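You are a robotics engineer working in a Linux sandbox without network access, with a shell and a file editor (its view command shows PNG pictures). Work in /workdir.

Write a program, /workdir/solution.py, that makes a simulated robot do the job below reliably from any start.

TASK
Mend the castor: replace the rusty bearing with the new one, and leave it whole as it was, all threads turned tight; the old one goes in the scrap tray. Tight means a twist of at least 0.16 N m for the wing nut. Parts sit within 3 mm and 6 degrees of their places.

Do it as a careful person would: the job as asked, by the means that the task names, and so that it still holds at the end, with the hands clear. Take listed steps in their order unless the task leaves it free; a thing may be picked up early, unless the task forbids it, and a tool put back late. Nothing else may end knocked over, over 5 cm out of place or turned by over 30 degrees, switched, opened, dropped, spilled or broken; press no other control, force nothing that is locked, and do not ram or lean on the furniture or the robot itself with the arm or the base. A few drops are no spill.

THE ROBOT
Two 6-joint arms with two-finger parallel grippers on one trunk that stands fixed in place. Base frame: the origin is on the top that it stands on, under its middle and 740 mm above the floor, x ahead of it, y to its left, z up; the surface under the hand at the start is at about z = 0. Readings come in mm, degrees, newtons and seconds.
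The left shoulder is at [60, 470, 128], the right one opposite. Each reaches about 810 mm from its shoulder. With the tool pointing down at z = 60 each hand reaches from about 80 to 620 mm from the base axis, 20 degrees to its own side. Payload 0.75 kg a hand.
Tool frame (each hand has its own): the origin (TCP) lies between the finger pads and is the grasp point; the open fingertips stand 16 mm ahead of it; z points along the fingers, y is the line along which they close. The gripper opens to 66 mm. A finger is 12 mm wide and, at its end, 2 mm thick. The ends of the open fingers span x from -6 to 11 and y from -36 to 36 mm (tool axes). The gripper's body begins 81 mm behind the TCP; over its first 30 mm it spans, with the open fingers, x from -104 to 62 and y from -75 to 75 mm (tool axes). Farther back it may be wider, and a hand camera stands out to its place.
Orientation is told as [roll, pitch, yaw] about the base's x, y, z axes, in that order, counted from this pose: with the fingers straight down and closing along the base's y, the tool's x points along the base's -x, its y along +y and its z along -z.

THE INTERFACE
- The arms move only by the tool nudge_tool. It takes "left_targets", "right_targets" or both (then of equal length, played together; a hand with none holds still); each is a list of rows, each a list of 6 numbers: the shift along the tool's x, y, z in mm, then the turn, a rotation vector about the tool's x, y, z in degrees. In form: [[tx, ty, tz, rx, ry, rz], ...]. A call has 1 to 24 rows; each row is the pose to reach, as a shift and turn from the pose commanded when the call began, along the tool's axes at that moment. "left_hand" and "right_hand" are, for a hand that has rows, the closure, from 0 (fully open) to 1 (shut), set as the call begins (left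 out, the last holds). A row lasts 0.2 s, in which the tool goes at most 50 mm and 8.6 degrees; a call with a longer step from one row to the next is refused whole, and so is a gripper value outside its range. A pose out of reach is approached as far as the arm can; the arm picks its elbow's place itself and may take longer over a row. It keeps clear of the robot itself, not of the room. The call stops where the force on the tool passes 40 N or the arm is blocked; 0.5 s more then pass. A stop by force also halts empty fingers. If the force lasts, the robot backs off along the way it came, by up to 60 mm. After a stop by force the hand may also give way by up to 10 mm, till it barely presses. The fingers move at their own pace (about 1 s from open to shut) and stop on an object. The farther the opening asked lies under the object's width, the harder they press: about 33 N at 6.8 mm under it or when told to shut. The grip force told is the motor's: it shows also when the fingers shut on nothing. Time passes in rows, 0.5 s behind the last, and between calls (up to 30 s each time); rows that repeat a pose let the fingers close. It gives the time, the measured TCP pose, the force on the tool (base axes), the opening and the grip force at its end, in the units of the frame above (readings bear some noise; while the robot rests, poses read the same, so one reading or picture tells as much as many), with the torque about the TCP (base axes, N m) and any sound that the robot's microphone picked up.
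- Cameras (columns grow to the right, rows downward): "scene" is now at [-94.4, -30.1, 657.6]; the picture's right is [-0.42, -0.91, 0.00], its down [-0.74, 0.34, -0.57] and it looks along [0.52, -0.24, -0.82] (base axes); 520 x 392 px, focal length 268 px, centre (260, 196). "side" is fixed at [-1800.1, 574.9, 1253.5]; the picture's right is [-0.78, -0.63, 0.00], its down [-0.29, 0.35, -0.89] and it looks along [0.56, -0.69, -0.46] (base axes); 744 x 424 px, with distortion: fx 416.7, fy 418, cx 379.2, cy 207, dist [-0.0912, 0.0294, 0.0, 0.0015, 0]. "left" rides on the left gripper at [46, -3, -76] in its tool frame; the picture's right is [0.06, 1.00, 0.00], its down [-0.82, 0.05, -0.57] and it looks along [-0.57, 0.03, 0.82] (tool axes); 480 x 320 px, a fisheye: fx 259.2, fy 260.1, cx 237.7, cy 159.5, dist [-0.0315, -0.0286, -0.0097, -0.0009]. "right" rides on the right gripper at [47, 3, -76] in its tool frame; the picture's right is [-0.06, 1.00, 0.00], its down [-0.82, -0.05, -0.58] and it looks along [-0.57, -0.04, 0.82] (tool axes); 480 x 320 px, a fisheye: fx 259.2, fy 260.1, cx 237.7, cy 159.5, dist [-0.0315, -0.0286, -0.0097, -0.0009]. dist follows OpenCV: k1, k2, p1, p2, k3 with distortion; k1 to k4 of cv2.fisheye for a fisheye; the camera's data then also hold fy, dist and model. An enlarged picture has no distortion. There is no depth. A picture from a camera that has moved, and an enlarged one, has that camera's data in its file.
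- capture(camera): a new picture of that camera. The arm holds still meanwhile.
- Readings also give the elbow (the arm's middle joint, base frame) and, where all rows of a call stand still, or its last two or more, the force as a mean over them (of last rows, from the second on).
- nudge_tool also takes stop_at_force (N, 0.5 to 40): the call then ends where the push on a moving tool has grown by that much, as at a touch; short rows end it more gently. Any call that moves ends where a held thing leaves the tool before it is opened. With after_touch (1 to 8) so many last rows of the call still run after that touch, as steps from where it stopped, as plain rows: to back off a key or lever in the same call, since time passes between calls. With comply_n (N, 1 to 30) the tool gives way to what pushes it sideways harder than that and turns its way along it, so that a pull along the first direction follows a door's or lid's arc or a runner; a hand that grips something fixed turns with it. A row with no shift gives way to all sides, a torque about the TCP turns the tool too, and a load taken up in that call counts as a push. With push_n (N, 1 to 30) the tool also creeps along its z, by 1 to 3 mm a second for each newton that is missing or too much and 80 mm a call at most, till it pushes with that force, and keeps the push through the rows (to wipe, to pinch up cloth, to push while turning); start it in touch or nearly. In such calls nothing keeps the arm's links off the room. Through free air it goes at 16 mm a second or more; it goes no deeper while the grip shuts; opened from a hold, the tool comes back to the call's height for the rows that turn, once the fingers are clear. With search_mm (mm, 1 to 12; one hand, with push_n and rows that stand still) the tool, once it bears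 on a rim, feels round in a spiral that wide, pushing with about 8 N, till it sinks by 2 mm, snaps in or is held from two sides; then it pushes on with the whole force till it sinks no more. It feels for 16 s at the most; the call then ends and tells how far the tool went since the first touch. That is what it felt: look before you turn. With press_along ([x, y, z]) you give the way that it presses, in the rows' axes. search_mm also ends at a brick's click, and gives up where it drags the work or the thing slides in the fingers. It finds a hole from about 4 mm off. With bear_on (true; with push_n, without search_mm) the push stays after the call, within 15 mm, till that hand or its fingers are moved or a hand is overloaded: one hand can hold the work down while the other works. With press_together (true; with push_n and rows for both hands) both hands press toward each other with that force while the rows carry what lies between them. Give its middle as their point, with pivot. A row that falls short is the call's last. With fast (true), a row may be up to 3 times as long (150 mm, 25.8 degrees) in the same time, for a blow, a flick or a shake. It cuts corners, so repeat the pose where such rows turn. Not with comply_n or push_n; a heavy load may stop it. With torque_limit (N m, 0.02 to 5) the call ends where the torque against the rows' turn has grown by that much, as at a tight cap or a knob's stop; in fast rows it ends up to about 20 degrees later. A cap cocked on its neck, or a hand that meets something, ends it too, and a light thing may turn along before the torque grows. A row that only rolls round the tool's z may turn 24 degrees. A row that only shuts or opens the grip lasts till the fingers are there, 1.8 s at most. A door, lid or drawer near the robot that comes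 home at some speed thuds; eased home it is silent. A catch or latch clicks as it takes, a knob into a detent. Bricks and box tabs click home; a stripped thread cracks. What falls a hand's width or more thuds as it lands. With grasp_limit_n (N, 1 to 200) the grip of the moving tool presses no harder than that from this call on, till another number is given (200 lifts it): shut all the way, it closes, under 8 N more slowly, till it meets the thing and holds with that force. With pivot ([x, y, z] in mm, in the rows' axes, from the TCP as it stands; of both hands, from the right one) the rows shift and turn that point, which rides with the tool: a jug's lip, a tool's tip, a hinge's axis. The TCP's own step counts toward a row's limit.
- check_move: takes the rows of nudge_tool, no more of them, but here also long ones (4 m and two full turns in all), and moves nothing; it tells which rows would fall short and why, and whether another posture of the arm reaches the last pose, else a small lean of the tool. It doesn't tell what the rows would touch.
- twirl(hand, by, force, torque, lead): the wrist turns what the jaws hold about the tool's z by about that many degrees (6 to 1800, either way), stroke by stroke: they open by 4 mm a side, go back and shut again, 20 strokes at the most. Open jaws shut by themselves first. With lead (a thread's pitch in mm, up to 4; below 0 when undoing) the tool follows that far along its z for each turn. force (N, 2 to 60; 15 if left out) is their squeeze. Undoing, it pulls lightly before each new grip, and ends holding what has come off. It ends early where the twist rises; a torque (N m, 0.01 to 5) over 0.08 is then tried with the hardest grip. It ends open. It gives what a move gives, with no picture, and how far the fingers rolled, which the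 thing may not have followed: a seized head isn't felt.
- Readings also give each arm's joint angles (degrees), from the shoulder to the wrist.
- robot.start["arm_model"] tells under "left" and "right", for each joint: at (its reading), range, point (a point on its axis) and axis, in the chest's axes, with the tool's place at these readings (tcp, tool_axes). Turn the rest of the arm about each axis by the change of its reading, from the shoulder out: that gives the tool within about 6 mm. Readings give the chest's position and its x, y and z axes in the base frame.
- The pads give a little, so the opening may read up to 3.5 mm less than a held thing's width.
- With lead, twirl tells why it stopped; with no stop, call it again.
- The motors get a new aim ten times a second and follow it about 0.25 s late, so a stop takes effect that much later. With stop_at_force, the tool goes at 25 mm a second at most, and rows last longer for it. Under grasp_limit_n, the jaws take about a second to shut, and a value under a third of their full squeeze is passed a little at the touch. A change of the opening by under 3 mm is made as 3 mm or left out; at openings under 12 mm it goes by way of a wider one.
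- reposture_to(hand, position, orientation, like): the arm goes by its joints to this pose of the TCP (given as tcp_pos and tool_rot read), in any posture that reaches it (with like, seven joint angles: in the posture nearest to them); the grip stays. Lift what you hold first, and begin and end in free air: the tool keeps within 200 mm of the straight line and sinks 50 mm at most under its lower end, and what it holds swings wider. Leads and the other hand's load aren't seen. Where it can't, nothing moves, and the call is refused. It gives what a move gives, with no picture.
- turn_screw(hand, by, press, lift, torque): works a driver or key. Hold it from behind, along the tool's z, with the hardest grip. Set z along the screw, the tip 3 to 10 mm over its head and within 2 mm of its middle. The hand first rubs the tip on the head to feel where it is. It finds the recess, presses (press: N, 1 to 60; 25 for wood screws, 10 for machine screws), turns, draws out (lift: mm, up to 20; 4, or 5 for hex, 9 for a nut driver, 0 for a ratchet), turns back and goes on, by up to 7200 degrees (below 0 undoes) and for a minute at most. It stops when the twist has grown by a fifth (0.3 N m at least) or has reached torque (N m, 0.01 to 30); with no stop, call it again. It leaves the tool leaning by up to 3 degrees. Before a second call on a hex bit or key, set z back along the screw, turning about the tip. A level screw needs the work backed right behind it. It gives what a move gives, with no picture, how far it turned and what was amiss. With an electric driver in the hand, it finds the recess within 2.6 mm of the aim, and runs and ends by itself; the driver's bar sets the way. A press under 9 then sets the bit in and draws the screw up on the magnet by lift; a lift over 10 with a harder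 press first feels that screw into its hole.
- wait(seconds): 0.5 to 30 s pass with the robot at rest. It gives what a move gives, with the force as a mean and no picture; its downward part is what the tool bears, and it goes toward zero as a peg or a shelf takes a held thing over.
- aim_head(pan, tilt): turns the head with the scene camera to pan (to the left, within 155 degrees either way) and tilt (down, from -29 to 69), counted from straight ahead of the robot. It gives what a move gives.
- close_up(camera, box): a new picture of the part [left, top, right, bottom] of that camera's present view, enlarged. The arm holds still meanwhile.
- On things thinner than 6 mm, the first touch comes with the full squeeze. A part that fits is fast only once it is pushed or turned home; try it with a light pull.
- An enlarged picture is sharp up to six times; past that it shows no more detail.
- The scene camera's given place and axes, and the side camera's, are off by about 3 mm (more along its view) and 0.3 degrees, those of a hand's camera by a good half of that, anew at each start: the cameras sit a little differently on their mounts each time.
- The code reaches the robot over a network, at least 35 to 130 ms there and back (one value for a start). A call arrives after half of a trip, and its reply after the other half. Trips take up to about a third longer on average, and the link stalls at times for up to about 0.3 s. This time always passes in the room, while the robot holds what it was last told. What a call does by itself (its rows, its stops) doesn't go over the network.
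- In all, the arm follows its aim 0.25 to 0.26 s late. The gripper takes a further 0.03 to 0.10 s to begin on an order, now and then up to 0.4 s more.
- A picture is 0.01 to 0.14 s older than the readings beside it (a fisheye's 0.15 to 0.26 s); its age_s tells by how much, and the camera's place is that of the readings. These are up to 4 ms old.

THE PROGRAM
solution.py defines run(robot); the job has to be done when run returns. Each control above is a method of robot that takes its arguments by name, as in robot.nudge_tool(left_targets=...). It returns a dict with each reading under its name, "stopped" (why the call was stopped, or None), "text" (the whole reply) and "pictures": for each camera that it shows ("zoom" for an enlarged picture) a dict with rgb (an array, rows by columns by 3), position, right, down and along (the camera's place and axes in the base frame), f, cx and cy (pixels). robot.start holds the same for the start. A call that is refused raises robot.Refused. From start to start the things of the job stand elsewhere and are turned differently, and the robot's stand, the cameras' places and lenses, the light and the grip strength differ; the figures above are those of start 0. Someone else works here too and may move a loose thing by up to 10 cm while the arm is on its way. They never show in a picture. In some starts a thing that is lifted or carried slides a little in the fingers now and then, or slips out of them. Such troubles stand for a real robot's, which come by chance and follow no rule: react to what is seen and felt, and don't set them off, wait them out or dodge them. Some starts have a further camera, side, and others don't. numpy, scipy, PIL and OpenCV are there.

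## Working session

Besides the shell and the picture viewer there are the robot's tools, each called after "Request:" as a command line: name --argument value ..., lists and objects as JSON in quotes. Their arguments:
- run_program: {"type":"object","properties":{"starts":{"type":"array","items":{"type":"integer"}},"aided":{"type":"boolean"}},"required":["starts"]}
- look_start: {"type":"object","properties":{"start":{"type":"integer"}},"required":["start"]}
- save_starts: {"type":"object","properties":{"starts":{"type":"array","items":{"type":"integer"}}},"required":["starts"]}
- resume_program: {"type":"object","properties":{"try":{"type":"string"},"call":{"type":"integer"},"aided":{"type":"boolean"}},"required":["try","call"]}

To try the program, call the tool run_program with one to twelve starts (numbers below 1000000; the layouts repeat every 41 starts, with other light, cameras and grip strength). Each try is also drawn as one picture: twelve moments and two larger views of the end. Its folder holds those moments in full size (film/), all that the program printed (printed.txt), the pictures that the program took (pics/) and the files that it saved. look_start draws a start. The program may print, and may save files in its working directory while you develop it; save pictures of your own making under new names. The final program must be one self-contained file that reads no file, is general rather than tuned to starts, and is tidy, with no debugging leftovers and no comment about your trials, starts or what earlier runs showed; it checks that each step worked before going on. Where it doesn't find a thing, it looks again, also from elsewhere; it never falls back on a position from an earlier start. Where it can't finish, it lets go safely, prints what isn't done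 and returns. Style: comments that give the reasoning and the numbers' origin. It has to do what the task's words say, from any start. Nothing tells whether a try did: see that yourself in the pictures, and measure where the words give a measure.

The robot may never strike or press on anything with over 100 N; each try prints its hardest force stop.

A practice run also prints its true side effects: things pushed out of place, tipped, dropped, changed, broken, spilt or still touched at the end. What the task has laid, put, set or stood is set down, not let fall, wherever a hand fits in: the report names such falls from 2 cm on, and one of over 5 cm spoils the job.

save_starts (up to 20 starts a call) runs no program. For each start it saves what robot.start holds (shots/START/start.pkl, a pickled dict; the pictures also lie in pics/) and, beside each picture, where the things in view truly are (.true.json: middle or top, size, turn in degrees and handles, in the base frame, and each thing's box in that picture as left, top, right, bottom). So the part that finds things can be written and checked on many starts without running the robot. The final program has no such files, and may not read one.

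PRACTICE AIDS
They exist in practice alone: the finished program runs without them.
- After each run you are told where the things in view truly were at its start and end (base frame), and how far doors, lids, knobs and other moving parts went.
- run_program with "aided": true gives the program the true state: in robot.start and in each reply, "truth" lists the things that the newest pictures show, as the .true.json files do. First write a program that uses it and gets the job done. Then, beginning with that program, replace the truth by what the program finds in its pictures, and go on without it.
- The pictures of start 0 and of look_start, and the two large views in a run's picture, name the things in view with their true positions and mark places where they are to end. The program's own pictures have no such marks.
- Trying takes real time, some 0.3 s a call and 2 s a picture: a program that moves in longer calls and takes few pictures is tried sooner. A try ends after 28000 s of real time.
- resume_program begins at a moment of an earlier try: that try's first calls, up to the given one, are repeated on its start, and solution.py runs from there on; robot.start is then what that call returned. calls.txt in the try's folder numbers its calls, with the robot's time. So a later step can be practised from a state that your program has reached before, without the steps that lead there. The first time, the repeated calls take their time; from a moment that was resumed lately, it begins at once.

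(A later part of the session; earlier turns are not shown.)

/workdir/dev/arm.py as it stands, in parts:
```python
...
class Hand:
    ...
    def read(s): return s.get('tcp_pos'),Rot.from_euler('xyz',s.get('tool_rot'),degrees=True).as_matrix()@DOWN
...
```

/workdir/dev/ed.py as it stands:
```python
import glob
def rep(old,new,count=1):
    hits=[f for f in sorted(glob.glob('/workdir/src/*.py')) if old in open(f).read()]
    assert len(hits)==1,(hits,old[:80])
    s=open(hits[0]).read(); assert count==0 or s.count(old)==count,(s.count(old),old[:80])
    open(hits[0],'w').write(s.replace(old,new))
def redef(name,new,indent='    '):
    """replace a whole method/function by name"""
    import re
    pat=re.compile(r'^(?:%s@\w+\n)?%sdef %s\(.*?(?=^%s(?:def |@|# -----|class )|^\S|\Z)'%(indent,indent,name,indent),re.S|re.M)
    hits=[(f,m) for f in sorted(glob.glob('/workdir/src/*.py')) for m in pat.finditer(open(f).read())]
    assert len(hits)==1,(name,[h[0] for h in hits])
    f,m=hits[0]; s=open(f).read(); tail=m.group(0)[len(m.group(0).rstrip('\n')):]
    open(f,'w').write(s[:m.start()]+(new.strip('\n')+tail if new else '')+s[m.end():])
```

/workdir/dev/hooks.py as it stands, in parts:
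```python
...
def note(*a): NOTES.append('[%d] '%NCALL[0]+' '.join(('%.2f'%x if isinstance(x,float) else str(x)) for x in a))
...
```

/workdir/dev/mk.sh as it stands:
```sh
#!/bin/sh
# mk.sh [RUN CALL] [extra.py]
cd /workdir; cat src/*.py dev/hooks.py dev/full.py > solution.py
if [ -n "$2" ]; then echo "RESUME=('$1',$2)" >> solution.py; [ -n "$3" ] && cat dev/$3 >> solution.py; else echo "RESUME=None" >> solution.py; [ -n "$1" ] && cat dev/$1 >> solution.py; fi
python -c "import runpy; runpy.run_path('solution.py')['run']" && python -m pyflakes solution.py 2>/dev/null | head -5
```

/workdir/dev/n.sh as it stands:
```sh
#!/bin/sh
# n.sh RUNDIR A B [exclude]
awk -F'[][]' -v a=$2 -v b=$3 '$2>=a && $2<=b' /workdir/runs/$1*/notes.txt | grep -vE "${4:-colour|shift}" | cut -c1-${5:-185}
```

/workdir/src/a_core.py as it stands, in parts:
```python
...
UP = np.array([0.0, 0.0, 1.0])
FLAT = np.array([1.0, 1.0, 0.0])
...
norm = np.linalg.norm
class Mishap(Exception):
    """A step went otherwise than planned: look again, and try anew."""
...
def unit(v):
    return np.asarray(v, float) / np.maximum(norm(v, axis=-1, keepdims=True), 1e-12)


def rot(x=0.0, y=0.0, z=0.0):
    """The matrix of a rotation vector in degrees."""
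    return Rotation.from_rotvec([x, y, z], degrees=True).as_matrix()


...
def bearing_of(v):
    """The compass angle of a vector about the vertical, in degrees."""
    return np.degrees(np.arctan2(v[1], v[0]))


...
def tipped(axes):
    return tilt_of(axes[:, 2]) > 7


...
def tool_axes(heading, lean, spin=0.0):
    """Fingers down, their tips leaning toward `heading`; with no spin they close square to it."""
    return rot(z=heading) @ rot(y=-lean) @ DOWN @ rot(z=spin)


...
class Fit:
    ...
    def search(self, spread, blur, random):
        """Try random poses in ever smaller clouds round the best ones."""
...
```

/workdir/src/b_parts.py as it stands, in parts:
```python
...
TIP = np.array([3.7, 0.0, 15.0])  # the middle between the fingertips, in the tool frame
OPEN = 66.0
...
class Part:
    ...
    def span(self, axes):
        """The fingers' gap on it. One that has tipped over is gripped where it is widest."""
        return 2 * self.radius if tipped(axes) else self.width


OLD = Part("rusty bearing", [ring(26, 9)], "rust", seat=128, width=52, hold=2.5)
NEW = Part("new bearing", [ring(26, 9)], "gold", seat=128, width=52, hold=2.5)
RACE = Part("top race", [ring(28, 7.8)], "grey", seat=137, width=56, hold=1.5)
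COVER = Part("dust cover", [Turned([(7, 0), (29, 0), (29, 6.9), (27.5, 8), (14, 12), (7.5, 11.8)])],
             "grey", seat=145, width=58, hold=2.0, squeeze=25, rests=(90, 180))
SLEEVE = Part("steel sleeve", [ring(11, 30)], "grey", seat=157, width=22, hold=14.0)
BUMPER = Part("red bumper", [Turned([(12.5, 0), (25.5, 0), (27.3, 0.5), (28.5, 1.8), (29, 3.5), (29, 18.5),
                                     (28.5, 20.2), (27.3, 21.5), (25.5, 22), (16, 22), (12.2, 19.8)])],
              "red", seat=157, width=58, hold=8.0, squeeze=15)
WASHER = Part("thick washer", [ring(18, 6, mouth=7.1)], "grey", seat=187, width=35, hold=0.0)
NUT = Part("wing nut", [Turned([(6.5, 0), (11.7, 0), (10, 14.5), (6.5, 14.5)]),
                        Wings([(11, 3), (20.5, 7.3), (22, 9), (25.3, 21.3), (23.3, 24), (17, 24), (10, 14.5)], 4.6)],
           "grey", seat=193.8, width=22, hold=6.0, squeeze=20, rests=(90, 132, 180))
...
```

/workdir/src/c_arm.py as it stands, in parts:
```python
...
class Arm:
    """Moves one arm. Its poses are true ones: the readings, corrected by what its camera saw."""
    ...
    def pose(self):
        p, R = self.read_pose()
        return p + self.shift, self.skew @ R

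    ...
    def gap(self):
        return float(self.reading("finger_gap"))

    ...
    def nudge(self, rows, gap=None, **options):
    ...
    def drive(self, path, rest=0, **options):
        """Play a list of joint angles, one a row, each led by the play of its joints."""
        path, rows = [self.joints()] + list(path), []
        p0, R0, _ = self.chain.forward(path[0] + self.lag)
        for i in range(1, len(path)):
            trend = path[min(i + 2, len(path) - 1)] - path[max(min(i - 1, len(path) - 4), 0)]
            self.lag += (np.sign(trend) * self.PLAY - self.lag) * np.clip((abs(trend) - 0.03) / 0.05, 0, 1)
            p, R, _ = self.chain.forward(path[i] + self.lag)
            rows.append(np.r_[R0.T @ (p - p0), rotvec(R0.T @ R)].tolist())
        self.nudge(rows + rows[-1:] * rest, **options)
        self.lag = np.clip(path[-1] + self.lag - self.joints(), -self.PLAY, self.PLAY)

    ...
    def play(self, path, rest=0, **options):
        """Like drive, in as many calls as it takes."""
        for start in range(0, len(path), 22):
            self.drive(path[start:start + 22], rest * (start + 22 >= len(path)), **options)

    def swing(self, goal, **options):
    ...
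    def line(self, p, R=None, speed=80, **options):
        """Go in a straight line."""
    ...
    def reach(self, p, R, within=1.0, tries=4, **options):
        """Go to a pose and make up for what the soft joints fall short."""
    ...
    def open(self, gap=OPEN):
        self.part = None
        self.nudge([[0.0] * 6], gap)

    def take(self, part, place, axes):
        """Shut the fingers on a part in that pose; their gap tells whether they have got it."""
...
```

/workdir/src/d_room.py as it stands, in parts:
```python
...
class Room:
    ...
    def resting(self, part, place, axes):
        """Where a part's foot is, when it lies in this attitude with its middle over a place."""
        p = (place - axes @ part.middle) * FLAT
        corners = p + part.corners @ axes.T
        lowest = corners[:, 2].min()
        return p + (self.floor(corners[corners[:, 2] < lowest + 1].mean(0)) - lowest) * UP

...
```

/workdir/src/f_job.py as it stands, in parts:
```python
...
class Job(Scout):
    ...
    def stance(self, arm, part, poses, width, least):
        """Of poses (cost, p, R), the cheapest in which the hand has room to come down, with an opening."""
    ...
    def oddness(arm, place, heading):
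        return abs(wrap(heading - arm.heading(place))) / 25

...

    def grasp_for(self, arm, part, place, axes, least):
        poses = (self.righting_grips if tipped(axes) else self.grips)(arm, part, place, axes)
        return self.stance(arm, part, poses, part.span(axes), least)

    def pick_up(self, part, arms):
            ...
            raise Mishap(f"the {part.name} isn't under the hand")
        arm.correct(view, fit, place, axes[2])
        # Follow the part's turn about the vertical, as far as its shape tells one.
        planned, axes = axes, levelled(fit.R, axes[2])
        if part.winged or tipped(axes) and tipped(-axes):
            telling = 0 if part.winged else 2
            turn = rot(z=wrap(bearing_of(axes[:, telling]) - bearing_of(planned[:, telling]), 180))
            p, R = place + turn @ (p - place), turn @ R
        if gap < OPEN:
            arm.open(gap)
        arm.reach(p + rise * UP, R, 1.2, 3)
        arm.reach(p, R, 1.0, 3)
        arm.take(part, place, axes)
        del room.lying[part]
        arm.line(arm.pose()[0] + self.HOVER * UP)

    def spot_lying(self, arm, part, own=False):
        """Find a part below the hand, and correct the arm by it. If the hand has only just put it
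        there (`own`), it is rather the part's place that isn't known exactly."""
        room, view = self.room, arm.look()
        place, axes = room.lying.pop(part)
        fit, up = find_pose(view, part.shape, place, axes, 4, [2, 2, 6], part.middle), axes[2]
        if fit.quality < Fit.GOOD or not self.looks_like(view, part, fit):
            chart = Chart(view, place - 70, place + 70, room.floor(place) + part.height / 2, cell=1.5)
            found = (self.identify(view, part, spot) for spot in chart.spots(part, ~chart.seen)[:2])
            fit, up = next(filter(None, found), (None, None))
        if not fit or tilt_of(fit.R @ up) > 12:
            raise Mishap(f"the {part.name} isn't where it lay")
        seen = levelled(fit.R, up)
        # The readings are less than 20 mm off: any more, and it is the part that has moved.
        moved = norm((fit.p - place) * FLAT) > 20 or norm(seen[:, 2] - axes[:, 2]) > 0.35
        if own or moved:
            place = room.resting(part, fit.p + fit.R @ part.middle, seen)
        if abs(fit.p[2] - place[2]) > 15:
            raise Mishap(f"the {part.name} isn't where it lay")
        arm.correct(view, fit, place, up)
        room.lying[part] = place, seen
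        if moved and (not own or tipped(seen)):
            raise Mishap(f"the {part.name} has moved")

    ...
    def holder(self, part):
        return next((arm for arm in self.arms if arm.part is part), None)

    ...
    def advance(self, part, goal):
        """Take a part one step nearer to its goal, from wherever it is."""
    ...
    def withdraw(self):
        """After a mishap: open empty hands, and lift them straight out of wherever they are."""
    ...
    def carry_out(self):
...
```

```bash
cd /workdir; dev/n.sh 066_start91 435 506 "colour|shift|identify|find_tray" 220 | sed -E 's/Tz [-0-9.]* //; s/moved \[[^]]*\] //; s/ +/ /g' | cut -c1-140 | grep -vE "check_load.* q 0.[0-4]" | head -100; grep -iE "force" runs/066_start91/calls.txt | head -5 | cut -c1-250; head -c 600 runs/066_start91/calls.txt
```

```text
[435] fit 0 check_load<sight dust cover q 0.76 p [399.4 68. 208.5] tilt 42.8 TRUE [402.0, 66.0, 213.0] 181.00 -107.00 41
[435] fit 0 check_load<sight dust cover q 0.73 p [399.3 68. 208.5] tilt 42.9 TRUE [402.0, 66.0, 213.0] 181.00 -107.00 41
[435] fit 0 sight<check_grip Turned q 0.78 p [394.2 64.9 0. ] tilt 1.5
[435] !! MISHAP the dust cover has turned in the fingers check_grip<main<run
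[436] l line<draw_off 4 tip [403.7 66.2 215.7] F [-9. 12. -6.] gap 55.40 j7 -1 
[437] l line<reach 4 tip [404. 65.5 228.6] F [-10. 12. -7.] gap 55.40 j7 -1 
[437] == STEP dust cover held -> on the castor t 774 cpu 4
[438] l swing<travel 22 tip [383. -30.9 310.5] F [ 10. -10. 3.] gap 55.40 j7 -36 
[439] l swing<travel 22 tip [371.5 290.1 157.9] F [ 6. -7. -2.] gap 55.40 j7 -76 
[440] l swing<travel 3 tip [365.7 299.6 148.5] F [ 1. -1. 1.] gap 55.40 j7 -77 
[441] l swing<travel 9 tip [366.4 302.3 77.5] F [-0. -2. 5.] gap 55.40 j7 -59 
[442] fit 1 check_load<check_ground dust cover q 0.69 p [363.5 302.3 75.6] tilt 11.5 TRUE [366.0, 286.0, 85.0] 73.00 -34.00 9
[443] l line<reach 6 tip [366.9 301.7 19.4] F [ 1. -1. 3.] gap 55.40 j7 -40 
[444] l press<set_down 8 tip [366.8 301.4 8.6] F [ 1. -1. 4.] gap 55.40 j7 -36 3
[445] l open<set_down 1 tip [366. 300. 7.2] F [ 1. -1. 2.] gap 66.00 j7 -36 
[446] l line<set_down 8 tip [364.6 303. 66.2] F [ 2. 0. -6.] gap 66.00 j7 -55 
[447] l open<set_down 1 tip [364.6 302.8 66.4] F [ 1. 0. -7.] gap 66.00 j7 -55 
[448] l swing<travel 22 tip [382.6 153.5 218.8] F [-0. -1. -2.] gap 66.00 j7 -49 
[448] !! MISHAP nudge_tool was refused: row 1 steps farther than a row can; nothing moved swing<travel<go_home<head_views
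[448] l swing<travel 23 tip [382.6 153.5 218.8] F [-0. -1. -2.] gap 66.00 j7 -49 
[448] == STEP dust cover lost -> on the castor t 808 cpu 12
[449] l swing<travel 22 tip [259.2 305.4 297. ] F [-1. -1. -5.] gap 66.00 j7 -9 
[450] l swing<travel 9 tip [239. 377. 306.2] F [ 1. -2. -2.] gap 66.00 j7 -1 
[454] == STEP dust cover lying -> on the castor t 817 cpu 14
[455] l swing<travel 16 tip [365.3 285.8 64.8] F [ 1. -0. 4.] gap 66.00 j7 -4 
[456] fit 5 spot_lying<pick_up dust cover q 0.96 p [363.7 285.1 -0.4] tilt 0.1 TRUE [362.0, 284.0, 6.0] 0.00 -38.00 0
[457] l line<reach 7 tip [364.6 284. 21.8] F [ 1. -0. 4.] gap 66.00 j7 -5 
[458] fit 6 pick_up<advance dust cover q 0.88 p [365.1 283.9 0.5] tilt 0.3 TRUE [362.0, 284.0, 6.0] 0.00 -38.00 0
[459] l line<reach 4 tip [364. 282.4 2.5] F [-1. -2. 7.] gap 66.00 j7 -7 
[460] l take<pick_up 1 tip [365.1 283.7 2.2] F [ 2. -1. 8.] gap 56.90 j7 -6 
[461] l line<pick_up 6 tip [363.5 284.8 60.6] F [ 2. -0. -7.] gap 56.90 j7 -5 
[461] == STEP dust cover held -> on the castor t 830 cpu 15
[462] l swing<travel 13 tip [344.4 138.2 252.2] F [-6. 8. -6.] gap 56.90 j7 -1 
[463] l swing<travel 10 tip [404.7 69.2 243. ] F [-9. 12. -8.] gap 56.90 j7 -0 
[464] fit 7 check_load<sight dust cover q 0.90 p [404.6 69.1 241.2] tilt 0.8 TRUE [403.0, 71.0, 246.0] 240.00 -54.00 0
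[464] fit 7 sight<check_grip Turned q 0.87 p [401.6 70.1 -0. ] tilt 0.3
[465] l line<reach 5 tip [401.7 67.6 214.3] F [ 11. -10. 6.] gap 56.90 j7 -0 
[466] l trim<reach 4 tip [399.9 69.8 216.8] F [ 1. 1. -5.] gap 56.90 j7 -0 
[467] l trim<reach 4 tip [399.5 70.2 220. ] F [-1. 1. -6.] gap 56.90 j7 -0 
[468] l trim<reach 4 tip [402.2 70.1 225.1] F [ 6. -6. 2.] gap 56.90 j7 -0 
[469] fit 8 check_load<sight dust cover q 0.91 p [402. 70.2 223.3] tilt 1.1 TRUE [401.0, 70.0, 228.0] 221.00 -54.00 1
[469] fit 8 sight<check_grip Turned q 0.80 p [400.6 69.6 -0. ] tilt 0.1
[470] l trim<reach 4 tip [402.1 70.1 223.3] F [ 6. -6. 2.] gap 56.90 j7 -0 
[471] l trim<reach 4 tip [400.4 69.5 220.8] F [ 6. -8. 4.] gap 56.90 j7 -0 
[472] l trim<reach 4 tip [400.4 70.4 219.5] F [ 2. -2. 1.] gap 56.90 j7 0 
[473] l trim<reach 4 tip [402. 69.8 220.1] F [ 1. 1. -3.] gap 56.90 j7 0 
[474] fit 9 check_load<sight dust cover q 0.91 p [401.9 70.1 218.4] tilt 1.0 TRUE [401.0, 69.0, 223.0] 216.00 -54.00 1
[474] fit 9 sight<check_grip Turned q 0.77 p [400.7 70.4 -0. ] tilt 0.1
[475] l trim<reach 4 tip [400.7 69.1 220.5] F [ 5. -6. 0.] gap 56.90 j7 0 
[476] l trim<reach 4 tip [401.5 70.4 220.1] F [ 6. -6. 2.] gap 56.90 j7 0 
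[477] l trim<reach 4 tip [401.3 70.4 220.2] F [ 5. -6. 2.] gap 56.90 j7 0 
[478] l trim<reach 4 tip [399.1 69.5 220.6] F [ 6. -7. 4.] gap 56.90 j7 -0 
[479] fit 10 check_load<sight dust cover q 0.91 p [399.2 69.4 218.6] tilt 0.6 TRUE [399.0, 69.0, 223.0] 217.00 -54.00 1
[479] fit 10 sight<check_grip Turned q 0.79 p [402.4 67.9 -0. ] tilt 0.1
[480] l trim<reach 4 tip [398.8 71.1 218.2] F [ 2. -3. 1.] gap 56.90 j7 -0 
[481] l trim<reach 4 tip [400.5 71.3 219.7] F [-2. 1. -3.] gap 56.90 j7 -0 
[482] l trim<reach 4 tip [401.4 68.7 221.6] F [ 5. -6. 2.] gap 56.90 j7 -0 
[483] l trim<reach 4 tip [400.7 70.1 219.3] F [ 8. -9. 5.] gap 56.90 j7 -0 
[484] fit 11 check_load<sight dust cover q 0.89 p [400.5 69.8 217.2] tilt 0.5 TRUE [402.0, 67.0, 222.0] 215.00 -54.00 1
[484] fit 11 sight<check_grip Turned q 0.80 p [398.5 71.9 -0. ] tilt 0.2
[484] !! MISHAP the dust cover can't be lined up poise<thread_on<put_on<advance
[485] l line<reach 4 tip [401.1 70.4 238.2] F [-9. 12. -7.] gap 56.90 j7 0 
[485] == STEP dust cover held -> on the castor t 861 cpu 16
[486] l trim<reach 4 tip [402.2 69.2 243.4] F [-10. 11. -7.] gap 56.90 j7 0 
[487] fit 12 check_load<sight dust cover q 0.89 p [401.8 69.1 241.7] tilt 0.7 TRUE [402.0, 68.0, 246.0] 240.00 -54.00 1
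[487] fit 12 sight<check_grip Turned q 0.85 p [399.4 70.8 -0. ] tilt 0.4
[488] l line<reach 5 tip [401. 67.3 217.7] F [ 11. -14. 5.] gap 56.90 j7 0 
[489] l trim<reach 4 tip [400.9 71.6 220.6] F [-0. -0. -5.] gap 56.90 j7 -0 
[490] l trim<reach 4 tip [401.5 70.9 220.9] F [ 5. -7. 2.] gap 56.90 j7 -0 
[491] l trim<reach 4 tip [400.8 68.1 221.6] F [ 8. -10. 5.] gap 56.90 j7 -1 
[492] fit 13 check_load<sight dust cover q 0.90 p [400.3 68.5 219.6] tilt 0.2 TRUE [400.0, 68.0, 224.0] 218.00 -55.00 0
[492] fit 13 sight<check_grip Turned q 0.82 p [400.7 70.1 -0. ] tilt 0.1
[493] l trim<reach 4 tip [400.8 68.8 217.9] F [ 8. -9. 2.] gap 56.90 j7 -1 
[494] l trim<reach 4 tip [400. 71.1 218.1] F [-2. 1. -6.] gap 56.90 j7 -1 
[495] l trim<reach 4 tip [400.9 70.1 220.5] F [-3. 0. -4.] gap 56.90 j7 -1 
[496] l trim<reach 4 tip [400.7 70.6 219.8] F [-2. 1. -3.] gap 56.90 j7 -0 
[497] fit 14 check_load<sight dust cover q 0.91 p [400.5 70.6 218.1] tilt 0.4 TRUE [401.0, 70.0, 223.0] 216.00 -54.00 1
[497] fit 14 sight<check_grip Turned q 0.79 p [400.6 70. -0. ] tilt 0.1
[498] l trim<reach 4 tip [400.9 70.1 220.4] F [ 3. -2. 0.] gap 56.90 j7 -0 
[499] fit 15 check_load<sight dust cover q 0.90 p [400.5 70. 218.7] tilt 0.4 TRUE [401.0, 69.0, 223.0] 217.00 -54.00 1
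[499] fit 15 sight<check_grip Turned q 0.81 p [400.1 69.8 -0. ] tilt 0.1
[500] l line<thread_on 7 tip [401.4 69.4 214.6] F [ 7. -9. 9.] gap 56.90 j7 -0 
[501] STOP stopped in row 2 (left hand): it sank and bears again, or is held from two sides; the commanded pose is now the measured one
[501] l press<thread_on 2 tip [402. 68.6 208.7] F [-2. 2. -3.] gap 56.90 j7 -0 6
[502] STOP stopped in row 1 (left hand): the force on the tool changed by as much as was asked; the commanded pose now lies on the row's lin
[502] l relax<thread_on 1 tip [402. 68.6 208.7] F [0. 0. 0.] gap 56.90 j7 -0 
[503] fit 16 check_load<sight dust cover q 0.79 p [399.3 71.2 208.5] tilt 32.3 TRUE [402.0, 68.0, 212.0] 191.00 -56.00 33
[503] fit 16 sight<check_grip Turned q 0.84 p [400.4 69.7 0. ] tilt 0.1
[503] !! MISHAP the dust cover has turned in the fingers check_grip<thread_on<put_on<advance
[504] l line<draw_off 4 tip [402.1 68.1 222. ] F [-6. 7. -5.] gap 56.90 j7 -0 
[505] fit 17 check_load<shed dust cover q 0.77 p [399.2 71.1 221.6] tilt 32.6 TRUE [402.0, 67.0, 225.0] 204.00 -56.00 33
[505] fit 17 shed<draw_off top race q 0.87 p [399.5 70.9 136.9] tilt 0.1 TRUE [400.0, 70.0, 141.0] 137.00 -92.00 0
[506] l line<reach 3 tip [402.3 68.6 237.4] F [-9. 11. -8.] gap 56.90 j7 -0 
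[506] == STEP dust cover held -> on the castor t 890 cpu 20
1 2.8 s nudge_tool
2 5.6 s nudge_tool
3 6.8 s aim_head
4 6.9 s capture
5 7.2 s close_up
6 7.8 s close_up
7 8.1 s close_up
8 9.7 s nudge_tool
9 10.5 s nudge_tool
10 10.6 s close_up
11 14.6 s nudge_tool
12 14.6 s close_up
13 18.1 s nudge_tool
14 19.5 s nudge_tool
15 19.6 s close_up
16 24.9 s nudge_tool
17 26.3 s nudge_tool
18 27.7 s nudge_tool
19 27.8 s close_up
20 29.2 s nudge_tool
21 31.4 s nudge_tool
22 33.2 s nudge_tool
23 34.6 s nudge_tool
24 36.8 s nudge_tool
25 36.9 s close_up
26 38.6 s nudge_tool
27 41.0 s nudge_tool
28 43.5 s nudge_tool
29 44.9 s nudge_tool
30 47.1 s nudge_tool
31 47.2 
```

```bash
cd /workdir; grep -h "STOP" runs/06[0-2]_*/notes.txt | sed -E 's/^\[[0-9]+\] //; s/row [0-9]+ \((left|right) hand\)//' | cut -c1-110 | sort | uniq -c; grep -n -B6 -A3 "40 N" runs/062_start91/notes.txt | cut -c1-170 | head -30; cat > /tmp/st.py <<'E'
import glob,re,sys,pickle
import numpy as np
np.set_printoptions(precision=1,suppress=True,linewidth=170)
A=[]
for d in sorted(glob.glob('/workdir/runs/06[0-2]_*')):
    if '061' in d: continue
    L=open(d+'/notes.txt').read().split('\n'); part=None
    tip=lambda l:np.array(re.search(r'tip \[(.*?)\]',l).group(1).split(),float)
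    P=lambda l:np.array(re.search(r' p \[(.*?)\]',l).group(1).split(),float)
    T=lambda l:np.array(re.search(r'TRUE \[(.*?)\]',l).group(1).split(','),float)
    C=None; last=None; rows=[]
    for i,l in enumerate(L):
        if C is None and 'wing nut' in l and 'TRUE' in l and 'gauge' in l: C=T(l)*[1,1,0]
        m=re.search(r'== STEP (.*?) (held|stem|lying|lost)',l)
        if m: part=m.group(1).split()[-1][:4]
        if 'check_load<sight' in l and 'TRUE' in l: tr=T(l)
        if 'line<thread_on' in l:
            t=tip(l); side=l.split()[1]; h=C-np.array([60,470 if side=='l' else -470,0]); h=h[:2]/np.linalg.norm(h[:2]); M=np.array([h,[-h[1],h[0]]])
            caught=any('press<thread_on' in x for x in L[i+1:i+4])
            rows.append([*(M@(tr-C)[:2]),*(M@(t-last)[:2]),caught,t[2]-last[2]]); A.append(rows[-1]+[part=='bear',part=='bump'])
        if ' tip [' in l: last=tip(l)
    if rows: R=np.array(rows); print(d[-8:],C,'true at poise',R[:,:2].mean(0),R[:,:2].std(0),'drift',R[:,2:4].mean(0),R[:,2:4].std(0))
A=np.array(A); print(A[:,:4].mean(0),A[:,:4].std(0)); B=A[(A[:,6]==0)&(A[:,7]==0)]
for c in (0,1): S=B[B[:,4]==c]; print(c,len(S),(S[:,:2]+S[:,2:4]).mean(0),(S[:,:2]+S[:,2:4]).std(0),np.linalg.norm(S[:,:2]+S[:,2:4],axis=1).mean())
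E
python /tmp/st.py
```

```text
     17 STOP stopped in : it sank and bears again, or is held from two sides; the commanded pose is now the measured o
    133 STOP stopped in : the force on the tool changed by as much as was asked; the commanded pose now lies on the ro
      2 STOP stopped in : the force on the tool passed its limit at 40 N (the readings are from after the stop); the c
      4 STOP stopped in : the held thing left the tool; the commanded pose is now the measured one
     23 STOP stopped in : the torque grew by the amount asked; the commanded pose is now the measured one
577-[365]     l press<force_along 14 tip [405.6  64.2 216.6] F [  8. -10.  14.] Tz 0.18 gap 33.00 j7 -0 8
578-[366]     l press<force_along 14 tip [405.6  64.2 216.6] F [ 8. -9. 13.] Tz 0.07 gap 33.00 j7 -0 8
579-[367]     l press<force_along 14 tip [405.8  63.1 214.4] F [ 7. -8. 19.] Tz 0.10 gap 33.00 j7 -0 14
580-[368]     l press<force_along 14 tip [406.1  63.2 213.5] F [ 7. -7. 27.] Tz 0.11 gap 33.00 j7 -1 20
581-[369]     l press<force_along 14 tip [406.1  63.3 213.3] F [ 4. -4. 31.] Tz 0.15 gap 33.00 j7 -1 26
582-[370]     l press<force_along 14 tip [406.1  63.5 212.7] F [ 8. -8. 40.] Tz 0.12 gap 33.00 j7 -1 28
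583:[371] STOP stopped in row 1 (left hand): the force on the tool passed its limit at 40 N (the readings are from after the stop); the commanded pose is now the measured
584-[371]     l relax<press_home 1 tip [405.   64.6 214.5] F [-8. 12. -7.] Tz -0.06 gap 33.00 j7 -1 
585-[372]     l line<press_home 3 tip [406.   63.5 223.5] F [-10.  12.  -8.] Tz -0.09 gap 33.00 j7 -1 
586-[373]     l open<let_go 1 tip [406.3  64.  224. ] F [-9. 13. -8.] Tz -0.12 gap 66.00 j7 -0 
_start10 [350.  70.   0.] true at poise [-1.3  0.2] [0.6 0.5] drift [0.7 0. ] [0.4 0.8]
_start11 [350.  20.   0.] true at poise [-0.9 -0. ] [0.9 0.6] drift [ 0.5 -0.2] [0.5 0.7]
_start31 [350.  70.   0.] true at poise [-1.1  0.4] [1.6 0.6] drift [0.6 0.2] [1.3 1. ]
0_start4 [400.  70.   0.] true at poise [-1.3 -0.1] [0.7 0.6] drift [ 1.1 -0.1] [1.5 0.7]
start109 [350.  20.   0.] true at poise [-0.3  0.2] [1.  0.6] drift [ 0.3 -0.2] [0.9 1.3]
start122 [300.  20.   0.] true at poise [1.4 0.4] [0. 0.] drift [-0.4  0.3] [0. 0.]
_start84 [350.  70.   0.] true at poise [-0.5 -0.3] [1.1 0.6] drift [0.7 0. ] [0.8 0.7]
_start85 [350.  70.   0.] true at poise [-0.3  0.4] [1.1 0.5] drift [-0.1 -0.2] [0.9 0.3]
_start87 [300. -30.   0.] true at poise [-0.1 -0.1] [1.  0.5] drift [0.8 0.3] [1.6 0.7]
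_start88 [350.  70.   0.] true at poise [-0.5  0. ] [0.5 0.4] drift [ 0.4 -0.1] [0.8 0.7]
_start90 [350.  70.   0.] true at poise [ 0.  -0.2] [0.7 0.5] drift [-0.2 -0.1] [0.7 0.9]
_start91 [400.  70.   0.] true at poise [0.5 0. ] [2.2 0.4] drift [ 0.4 -1.2] [1.2 0.3]
_start99 [350. -30.   0.] true at poise [-0.3 -0.2] [1.4 0.6] drift [ 0.6 -0. ] [1.2 0.3]
[-0.6  0.   0.5 -0.1] [1.2 0.6 1.1 0.8]
0 38 [-0.1  0. ] [0.9 0.5] 0.9309261526737378
1 18 [ 0.2 -0.1] [2.2 0.7] 1.8450966008631806
```

```bash
cd /workdir; cat > /tmp/e.py <<'E'
from ed import *
rep('''        self.nudge(rows + rows[-1:] * rest, **options)
''','''        if norm(rows[0][:3]) > 45 or norm(rows[0][3:]) > 7.5:  # the arm has fallen behind by nearly a row's limit
            rows.insert(0, [value / 2 for value in rows[0]])
        self.nudge(rows + rows[-1:] * rest, **options)
''')
rep('''        for start in range(0, len(path), 22):
            self.drive(path[start:start + 22], rest * (start + 22 >= len(path)), **options)
''','''        for start in range(0, len(path), 21):
            self.drive(path[start:start + 21], rest * (start + 21 >= len(path)), **options)
''')
rep('''"grey", seat=145, width=58, hold=2.0, squeeze=25, rests''','''"grey", seat=145, width=58, hold=2.0, squeeze=32, rests''')
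redef('grasp_for','''
    def hooking_poses(self, arm, place, axes):
        """For a nut on its side: the fingertips before the mouth of its bore, leaning toward it if they can."""
        for turn, lean in itertools.product(np.arange(0, 360, 15), range(-40, 41, 10)):
            R = tool_axes(bearing_of(axes[:, 2]) + turn, lean)
            yield (self.oddness(arm, place, bearing_of(axes[:, 2]) + turn) / 2 + 8 * (0.6 + R[:, 2] @ axes[:, 2]),
                   place + 24 * axes[:, 2] + 2 * UP - R @ TIP, R)

    def grasp_for(self, arm, part, place, axes, least):
        if part.winged and abs(axes[2, 2]) < 0.4:
            return self.stance(arm, part, self.hooking_poses(arm, place, axes), -7, least)
        poses = (self.righting_grips if tipped(axes) else self.grips)(arm, part, place, axes)
        return self.stance(arm, part, poses, part.span(axes), least)
''')
rep('''        if gap < OPEN:
            arm.open(gap)
        arm.reach(p + rise * UP, R, 1.2, 3)
        arm.reach(p, R, 1.0, 3)
        arm.take(part, place, axes)
''','''        hooking = part.winged and abs(axes[2, 2]) < 0.4
        if gap < OPEN or hooking:
            arm.open(0 if hooking else gap)
        arm.reach(p + rise * UP, R, 1.2, 3)
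        arm.reach(p, R, 1.0, 3)
        if hooking:
            return self.tip_up_nut(arm, place, axes)
        arm.take(part, place, axes)
''')
rep('''    def spot_lying(self, arm, part, own=False):''','''    def tip_up_nut(self, arm, place, axes):
        """Lift the nut's top end over the rim of its foot: it is past its balance at 38 degrees."""
        start, ahead = arm.pose()[0], -unit(axes[:, 2] * FLAT)
        for forward, rise in ((9, 0), (20, 9), (33, 15)):
            arm.line(start + forward * ahead + rise * UP, speed=25)
        arm.line(arm.pose()[0] + (self.HOVER - 15) * UP, rest=2)
        arm.open()
        axes = rot(z=bearing_of(axes[:, 0]))
        self.room.lying[NUT] = self.room.resting(NUT, place + 12 * ahead, axes), axes
        self.spot_lying(arm, NUT, own=True)

    def spot_lying(self, arm, part, own=False):''')
E
cd dev; PYTHONPATH=$PYTHONPATH:. python /tmp/e.py; cat > x_flip.py <<'E'
def main(J):
    for i in range(3):
        try:
            J.advance(NUT,J.CASTOR)
        except Mishap as m: print(m); J.withdraw()
        print(TRUTH['wing nut']['centre'],TRUTH['wing nut']['tilt'],J.holder(NUT))
        if J.holder(NUT): break
E
./mk.sh 062_start87 582 x_flip.py
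```

```text
(no output)
```

Request:
resume_program --try "062_start87" --call 582 --aided true

```text
start 87: the program ran to its end; ended at 1100 s after 52 calls; force stops 0; side effects: castor nut is still touched; picture: runs/067_start87/film.png
truly, at the start (base frame, mm): new bearing middle [301.0, -219.0, 5.0], turned 149.0 degrees; top race middle [300.0, -30.0, 141.0], turned -90.0 degrees; dust cover middle [300.0, -30.0, 151.0], turned -90.0 degrees; red bumper middle [300.0, -30.0, 168.0], turned -90.0 degrees; thick washer middle [300.0, -30.0, 190.0], turned -90.0 degrees; wing nut middle [300.0, -30.0, 206.0], turned -90.0 degrees; rusty bearing middle [300.0, -30.0, 133.0], turned -90.0 degrees; castor scrap top [128.0, -183.0, 4.0], turned -123.0 degrees; figure nine tile middle [270.0, 485.0, 29.0], turned -90.0 degrees; figure one tile middle [355.0, 485.0, 29.0], turned -90.0 degrees; letter o tile middle [270.0, 415.0, 29.0], turned -90.0 degrees; letter i tile middle [270.0, 555.0, 29.0], turned -90.0 degrees; letter y tile middle [185.0, 485.0, 29.0], turned -90.0 degrees; tile stand middle [270.0, 485.0, 8.0], turned -90.0 degrees; rupee tile middle [185.0, 415.0, 29.0], turned -90.0 degrees; leaflet middle [502.0, -413.0, 133.0], turned -91.0 degrees
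truly, at the end (base frame, mm): new bearing middle [300.0, -29.0, 133.0], turned 169.0 degrees; top race middle [300.0, -29.0, 141.0], turned -95.0 degrees; dust cover middle [300.0, -30.0, 151.0], turned -96.0 degrees; red bumper middle [300.0, -29.0, 168.0], turned -68.0 degrees; thick washer middle [300.0, -31.0, 190.0], turned -80.0 degrees; wing nut middle [209.0, -86.0, 67.0], turned -132.0 degrees; rusty bearing middle [122.0, -182.0, 9.0], turned -26.0 degrees; castor scrap top [121.0, -180.0, 4.0], turned -123.0 degrees; scrap tray middle [121.0, -180.0, 14.0], turned -123.0 degrees; letter o tile middle [270.0, 415.0, 29.0], turned -90.0 degrees; rupee tile middle [185.0, 415.0, 29.0], turned -90.0 degrees; figure nine tile middle [270.0, 485.0, 29.0], turned -90.0 degrees; letter y tile middle [185.0, 485.0, 29.0], turned -90.0 degrees; figure one tile middle [355.0, 485.0, 29.0], turned -90.0 degrees; tile stand middle [270.0, 485.0, 8.0], turned -90.0 degrees; letter i tile middle [270.0, 555.0, 29.0], turned -90.0 degrees
the wing nut has moved
[186.0, -53.0, 11.0] 90 None
[210.0, -81.0, 12.0] 0 None
[209.0, -86.0, 67.0] 1 <<run_path>.Arm object at 0x7f0c76e8e0d0>
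left [('wing nut', 'on the castor')] calls 634 pics 8 real 79 cpu 17
```

```bash
cd /workdir; r=$(ls runs | tail -1); dev/n.sh $r 0 9999 "colour|shift|find_tray" 220 | sed -E 's/Tz [-0-9.]* //; s/moved \[[^]]*\] //; s/ +/ /g' | cut -c1-140 | grep -vE " q 0.[0-5]" | head -50
```

```text
[582] == STEP wing nut lying -> on the castor t 1005 cpu 1
[583] r swing<travel 21 tip [ 197.7 -142.6 152.1] F [ -4. -12. -3.] gap 65.50 j7 -25 
[584] r swing<travel 3 tip [ 187.4 -132.5 143. ] F [ -3. -12. -2.] gap 65.50 j7 -26 
[585] r swing<travel 11 tip [167.6 -43.1 69.9] F [ -2. -19. -1.] gap 65.50 j7 -24 
[586] fit 0 spot_lying<pick_up wing nut q 0.72 p [183.4 -59.5 8.3] tilt 91.6 yaw -125 TRUE [174.0, -55.0, 11.0] -9.00 -122.00 90
[587] r line<reach 6 tip [165.9 -42.7 27.6] F [1. 3. 3.] gap 65.50 j7 -22 
[588] r trim<reach 4 tip [165.5 -44.8 28.8] F [ 0. -3. 0.] gap 65.50 j7 -21 
[589] fit 1 pick_up<advance wing nut q 0.73 p [185.1 -57.9 10.3] tilt 91.2 yaw -126 TRUE [174.0, -55.0, 11.0] -9.00 -122.00 90
[590] r open<pick_up 1 tip [166.6 -44.3 30.3] F [1. 4. 0.] gap 0.00 j7 -21 
[591] r line<reach 2 tip [165.5 -45.2 31.2] F [ -2. -12. -0.] gap 0.00 j7 -18 
[592] r trim<reach 3 tip [168.3 -42.4 33.1] F [ -2. -10. -0.] gap 0.00 j7 -18 
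[593] r trim<reach 3 tip [166.8 -42. 32.8] F [-2. -9. 1.] gap 0.00 j7 -18 
[594] r line<reach 4 tip [166. -43.8 8.2] F [-0. -3. 3.] gap 0.00 j7 -18 
[595] r trim<reach 3 tip [166.4 -43.8 9.6] F [ -2. -14. 0.] gap 0.00 j7 -18 
[596] r trim<reach 3 tip [167.4 -42.6 14.5] F [-2. -8. 2.] gap 0.00 j7 -18 
[597] r line<tip_up_nut 3 tip [174.5 -46. 10. ] F [ 2. 18. -2.] gap 0.00 j7 -18 
[598] r line<tip_up_nut 6 tip [184.5 -54.7 22.7] F [ 3. 18. -4.] gap 0.00 j7 -20 
[599] r line<tip_up_nut 5 tip [193.7 -62.2 29.9] F [ 2. 17. -3.] gap 0.00 j7 -21 
[600] r line<tip_up_nut 8 tip [194.7 -64. 74.1] F [-1. -0. -5.] gap 0.00 j7 -22 
[601] r open<tip_up_nut 1 tip [196.2 -64.2 76.3] F [-0. -2. -5.] gap 66.10 j7 -23 
[602] fit 2 identify<spot_lying wing nut q 0.75 p [198.7 -55.9 10.4] tilt 91.5 yaw -143 TRUE [186.0, -53.0, 11.0] -9.00 -139.00 90
[602] fit 2 identify<spot_lying wing nut q 0.79 p [197.8 -56.6 8.5] tilt 91.3 yaw -142 TRUE [186.0, -53.0, 11.0] -9.00 -139.00 90
[602] fit 2 identify<spot_lying wing nut q 0.77 p [198. -56.6 8.3] tilt 91.0 yaw -142 TRUE [186.0, -53.0, 11.0] -9.00 -139.00 90
[602] fit 2 identify<spot_lying wing nut q 0.79 p [197.9 -56.6 7.8] tilt 91.9 yaw -142 TRUE [186.0, -53.0, 11.0] -9.00 -139.00 90
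[602] fit 2 identify<spot_lying wing nut q 0.76 p [197.7 -56.5 8.8] tilt 91.2 yaw -142 TRUE [186.0, -53.0, 11.0] -9.00 -139.00 90
[602] fit 2 identify<spot_lying wing nut q 0.81 p [198. -56.5 9. ] tilt 92.5 yaw -141 TRUE [186.0, -53.0, 11.0] -9.00 -139.00 90
[602] fit 2 identify<spot_lying wing nut q 0.75 p [197.6 -56.8 10.5] tilt 92.3 yaw -142 TRUE [186.0, -53.0, 11.0] -9.00 -139.00 90
[602] fit 2 identify<spot_lying wing nut q 0.85 p [198.1 -56.5 7.7] tilt 92.7 yaw -141 TRUE [186.0, -53.0, 11.0] -9.00 -139.00 90
[602] fit 2 identify<spot_lying wing nut q 0.85 p [197.8 -56.4 10.7] tilt 92.9 yaw -143 TRUE [186.0, -53.0, 11.0] -9.00 -139.00 90
[602] fit 2 identify<spot_lying wing nut q 0.83 p [197.9 -56.3 10.6] tilt 92.4 yaw -142 TRUE [186.0, -53.0, 11.0] -9.00 -139.00 90
[602] fit 2 identify<spot_lying wing nut q 0.83 p [197.5 -56.4 9.8] tilt 90.9 yaw -143 TRUE [186.0, -53.0, 11.0] -9.00 -139.00 90
[602] !! MISHAP the wing nut has moved spot_lying<tip_up_nut<pick_up<advance
[602] == STEP wing nut lying -> on the castor t 1037 cpu 8
[603] r swing<travel 7 tip [183.9 -37.8 74.1] F [ -3. -18. -1.] gap 66.10 j7 -33 
[604] fit 3 spot_lying<pick_up wing nut q 0.62 p [195.4 -58.3 11.2] tilt 92.8 yaw -138 TRUE [186.0, -53.0, 11.0] -9.00 -139.00 90
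[604] fit 3 spot_lying<pick_up wing nut q 0.70 p [195.9 -58.7 7.8] tilt 91.9 yaw -138 TRUE [186.0, -53.0, 11.0] -9.00 -139.00 90
[605] r line<reach 7 tip [183.5 -36.4 34.4] F [-1. 2. 4.] gap 66.10 j7 -32 
[606] r trim<reach 4 tip [183.5 -37.9 29.1] F [1. 5. 2.] gap 66.10 j7 -32 
[608] r open<pick_up 1 tip [185.6 -37.9 27.4] F [-1. -3. 1.] gap 0.60 j7 -32 
[609] r trim<reach 3 tip [183.8 -38.7 32.2] F [ -1. -15. 0.] gap 0.60 j7 -32 
[610] r trim<reach 3 tip [183.6 -37.1 32.4] F [ 0. -7. -1.] gap 0.60 j7 -33 
[611] r trim<reach 3 tip [182. -37.2 32.2] F [1. 6. 3.] gap 0.60 j7 -33 
[612] r line<reach 4 tip [182.7 -37.8 11.8] F [1. 2. 4.] gap 0.60 j7 -32 
[613] r line<tip_up_nut 3 tip [184.5 -44.7 9. ] F [ 1. 18. -2.] gap 0.60 j7 -32 
[614] r line<tip_up_nut 6 tip [197.9 -54.7 18.1] F [ 1. 17. -4.] gap 0.60 j7 -33 
[615] r line<tip_up_nut 5 tip [206.2 -64.7 26.2] F [ 2. 16. -3.] gap 0.60 j7 -34 
[616] r line<tip_up_nut 8 tip [207.3 -67.4 70.3] F [-1. -1. -5.] gap 0.60 j7 -36 
[617] r open<tip_up_nut 1 tip [207.5 -66.8 72. ] F [ 1. 4. -3.] gap 66.10 j7 -36 
[618] fit 5 spot_lying<tip_up_nut wing nut q 0.72 p [215.4 -74. 0.9] tilt 0.3 yaw -135 TRUE [210.0, -81.0, 12.0] 0.00 -131.00 0
[618] == STEP wing nut lying -> on the castor t 1069 cpu 11
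```

```bash
cd /workdir; cat > /tmp/e.py <<'E'
from ed import *
rep('''place + 24 * axes[:, 2] + 2 * UP - R @ TIP, R)''','''place + 24 * axes[:, 2] - 1.5 * UP - R @ TIP, R)''')
rep('''((9, 0), (20, 9), (33, 15))''','''((10, 0), (21, 8), (33, 16))''')
E
cd dev; PYTHONPATH=$PYTHONPATH:. python /tmp/e.py; cat > x_drop.py <<'E'
PLAN={}; LEFT={NUT:3,WASHER:1,BUMPER:1,SLEEVE:1,COVER:1,RACE:1,OLD:1,NEW:1}; RNG=[None]; TAKES={}
_take=Arm.take
def _t(s,part,place,axes):
    _take(s,part,place,axes); PLAN.pop(part,None)
    if LEFT[part] and not s.askew and (place[2]<50 or part is not NUT and RNG[0].random()<.5 or part is OLD): PLAN[part]=int(RNG[0].integers(3,26))
Arm.take=_t
_play=Arm.play
def _pl(s,path,rest=0,**o):
    if s.part in PLAN and sys._getframe(2).f_code.co_name in('travel','pick_up'):
        n=PLAN[s.part]
        if n<len(path):
            if n: _play(s,path[:n])
            part,s.part=s.part,None; del PLAN[part]; LEFT[part]-=1
            note('DROP',part.name,s.tip()); s.drive(path[n:n+5],gap=min(s.gap()+12,66))
            raise Mishap('dropped '+str(s.tip().round(0)))
        PLAN[s.part]-=len(path)
    _play(s,path,rest,**o)
Arm.play=_pl
def main(J):
    RNG[0]=np.random.default_rng(int(abs(J.link.state['left_tcp_pos'][0]*1000+J.link.state['right_tcp_pos'][1]*10)))
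    J.carry_out()
E
./mk.sh x_drop.py
```

```text
(no output)
```

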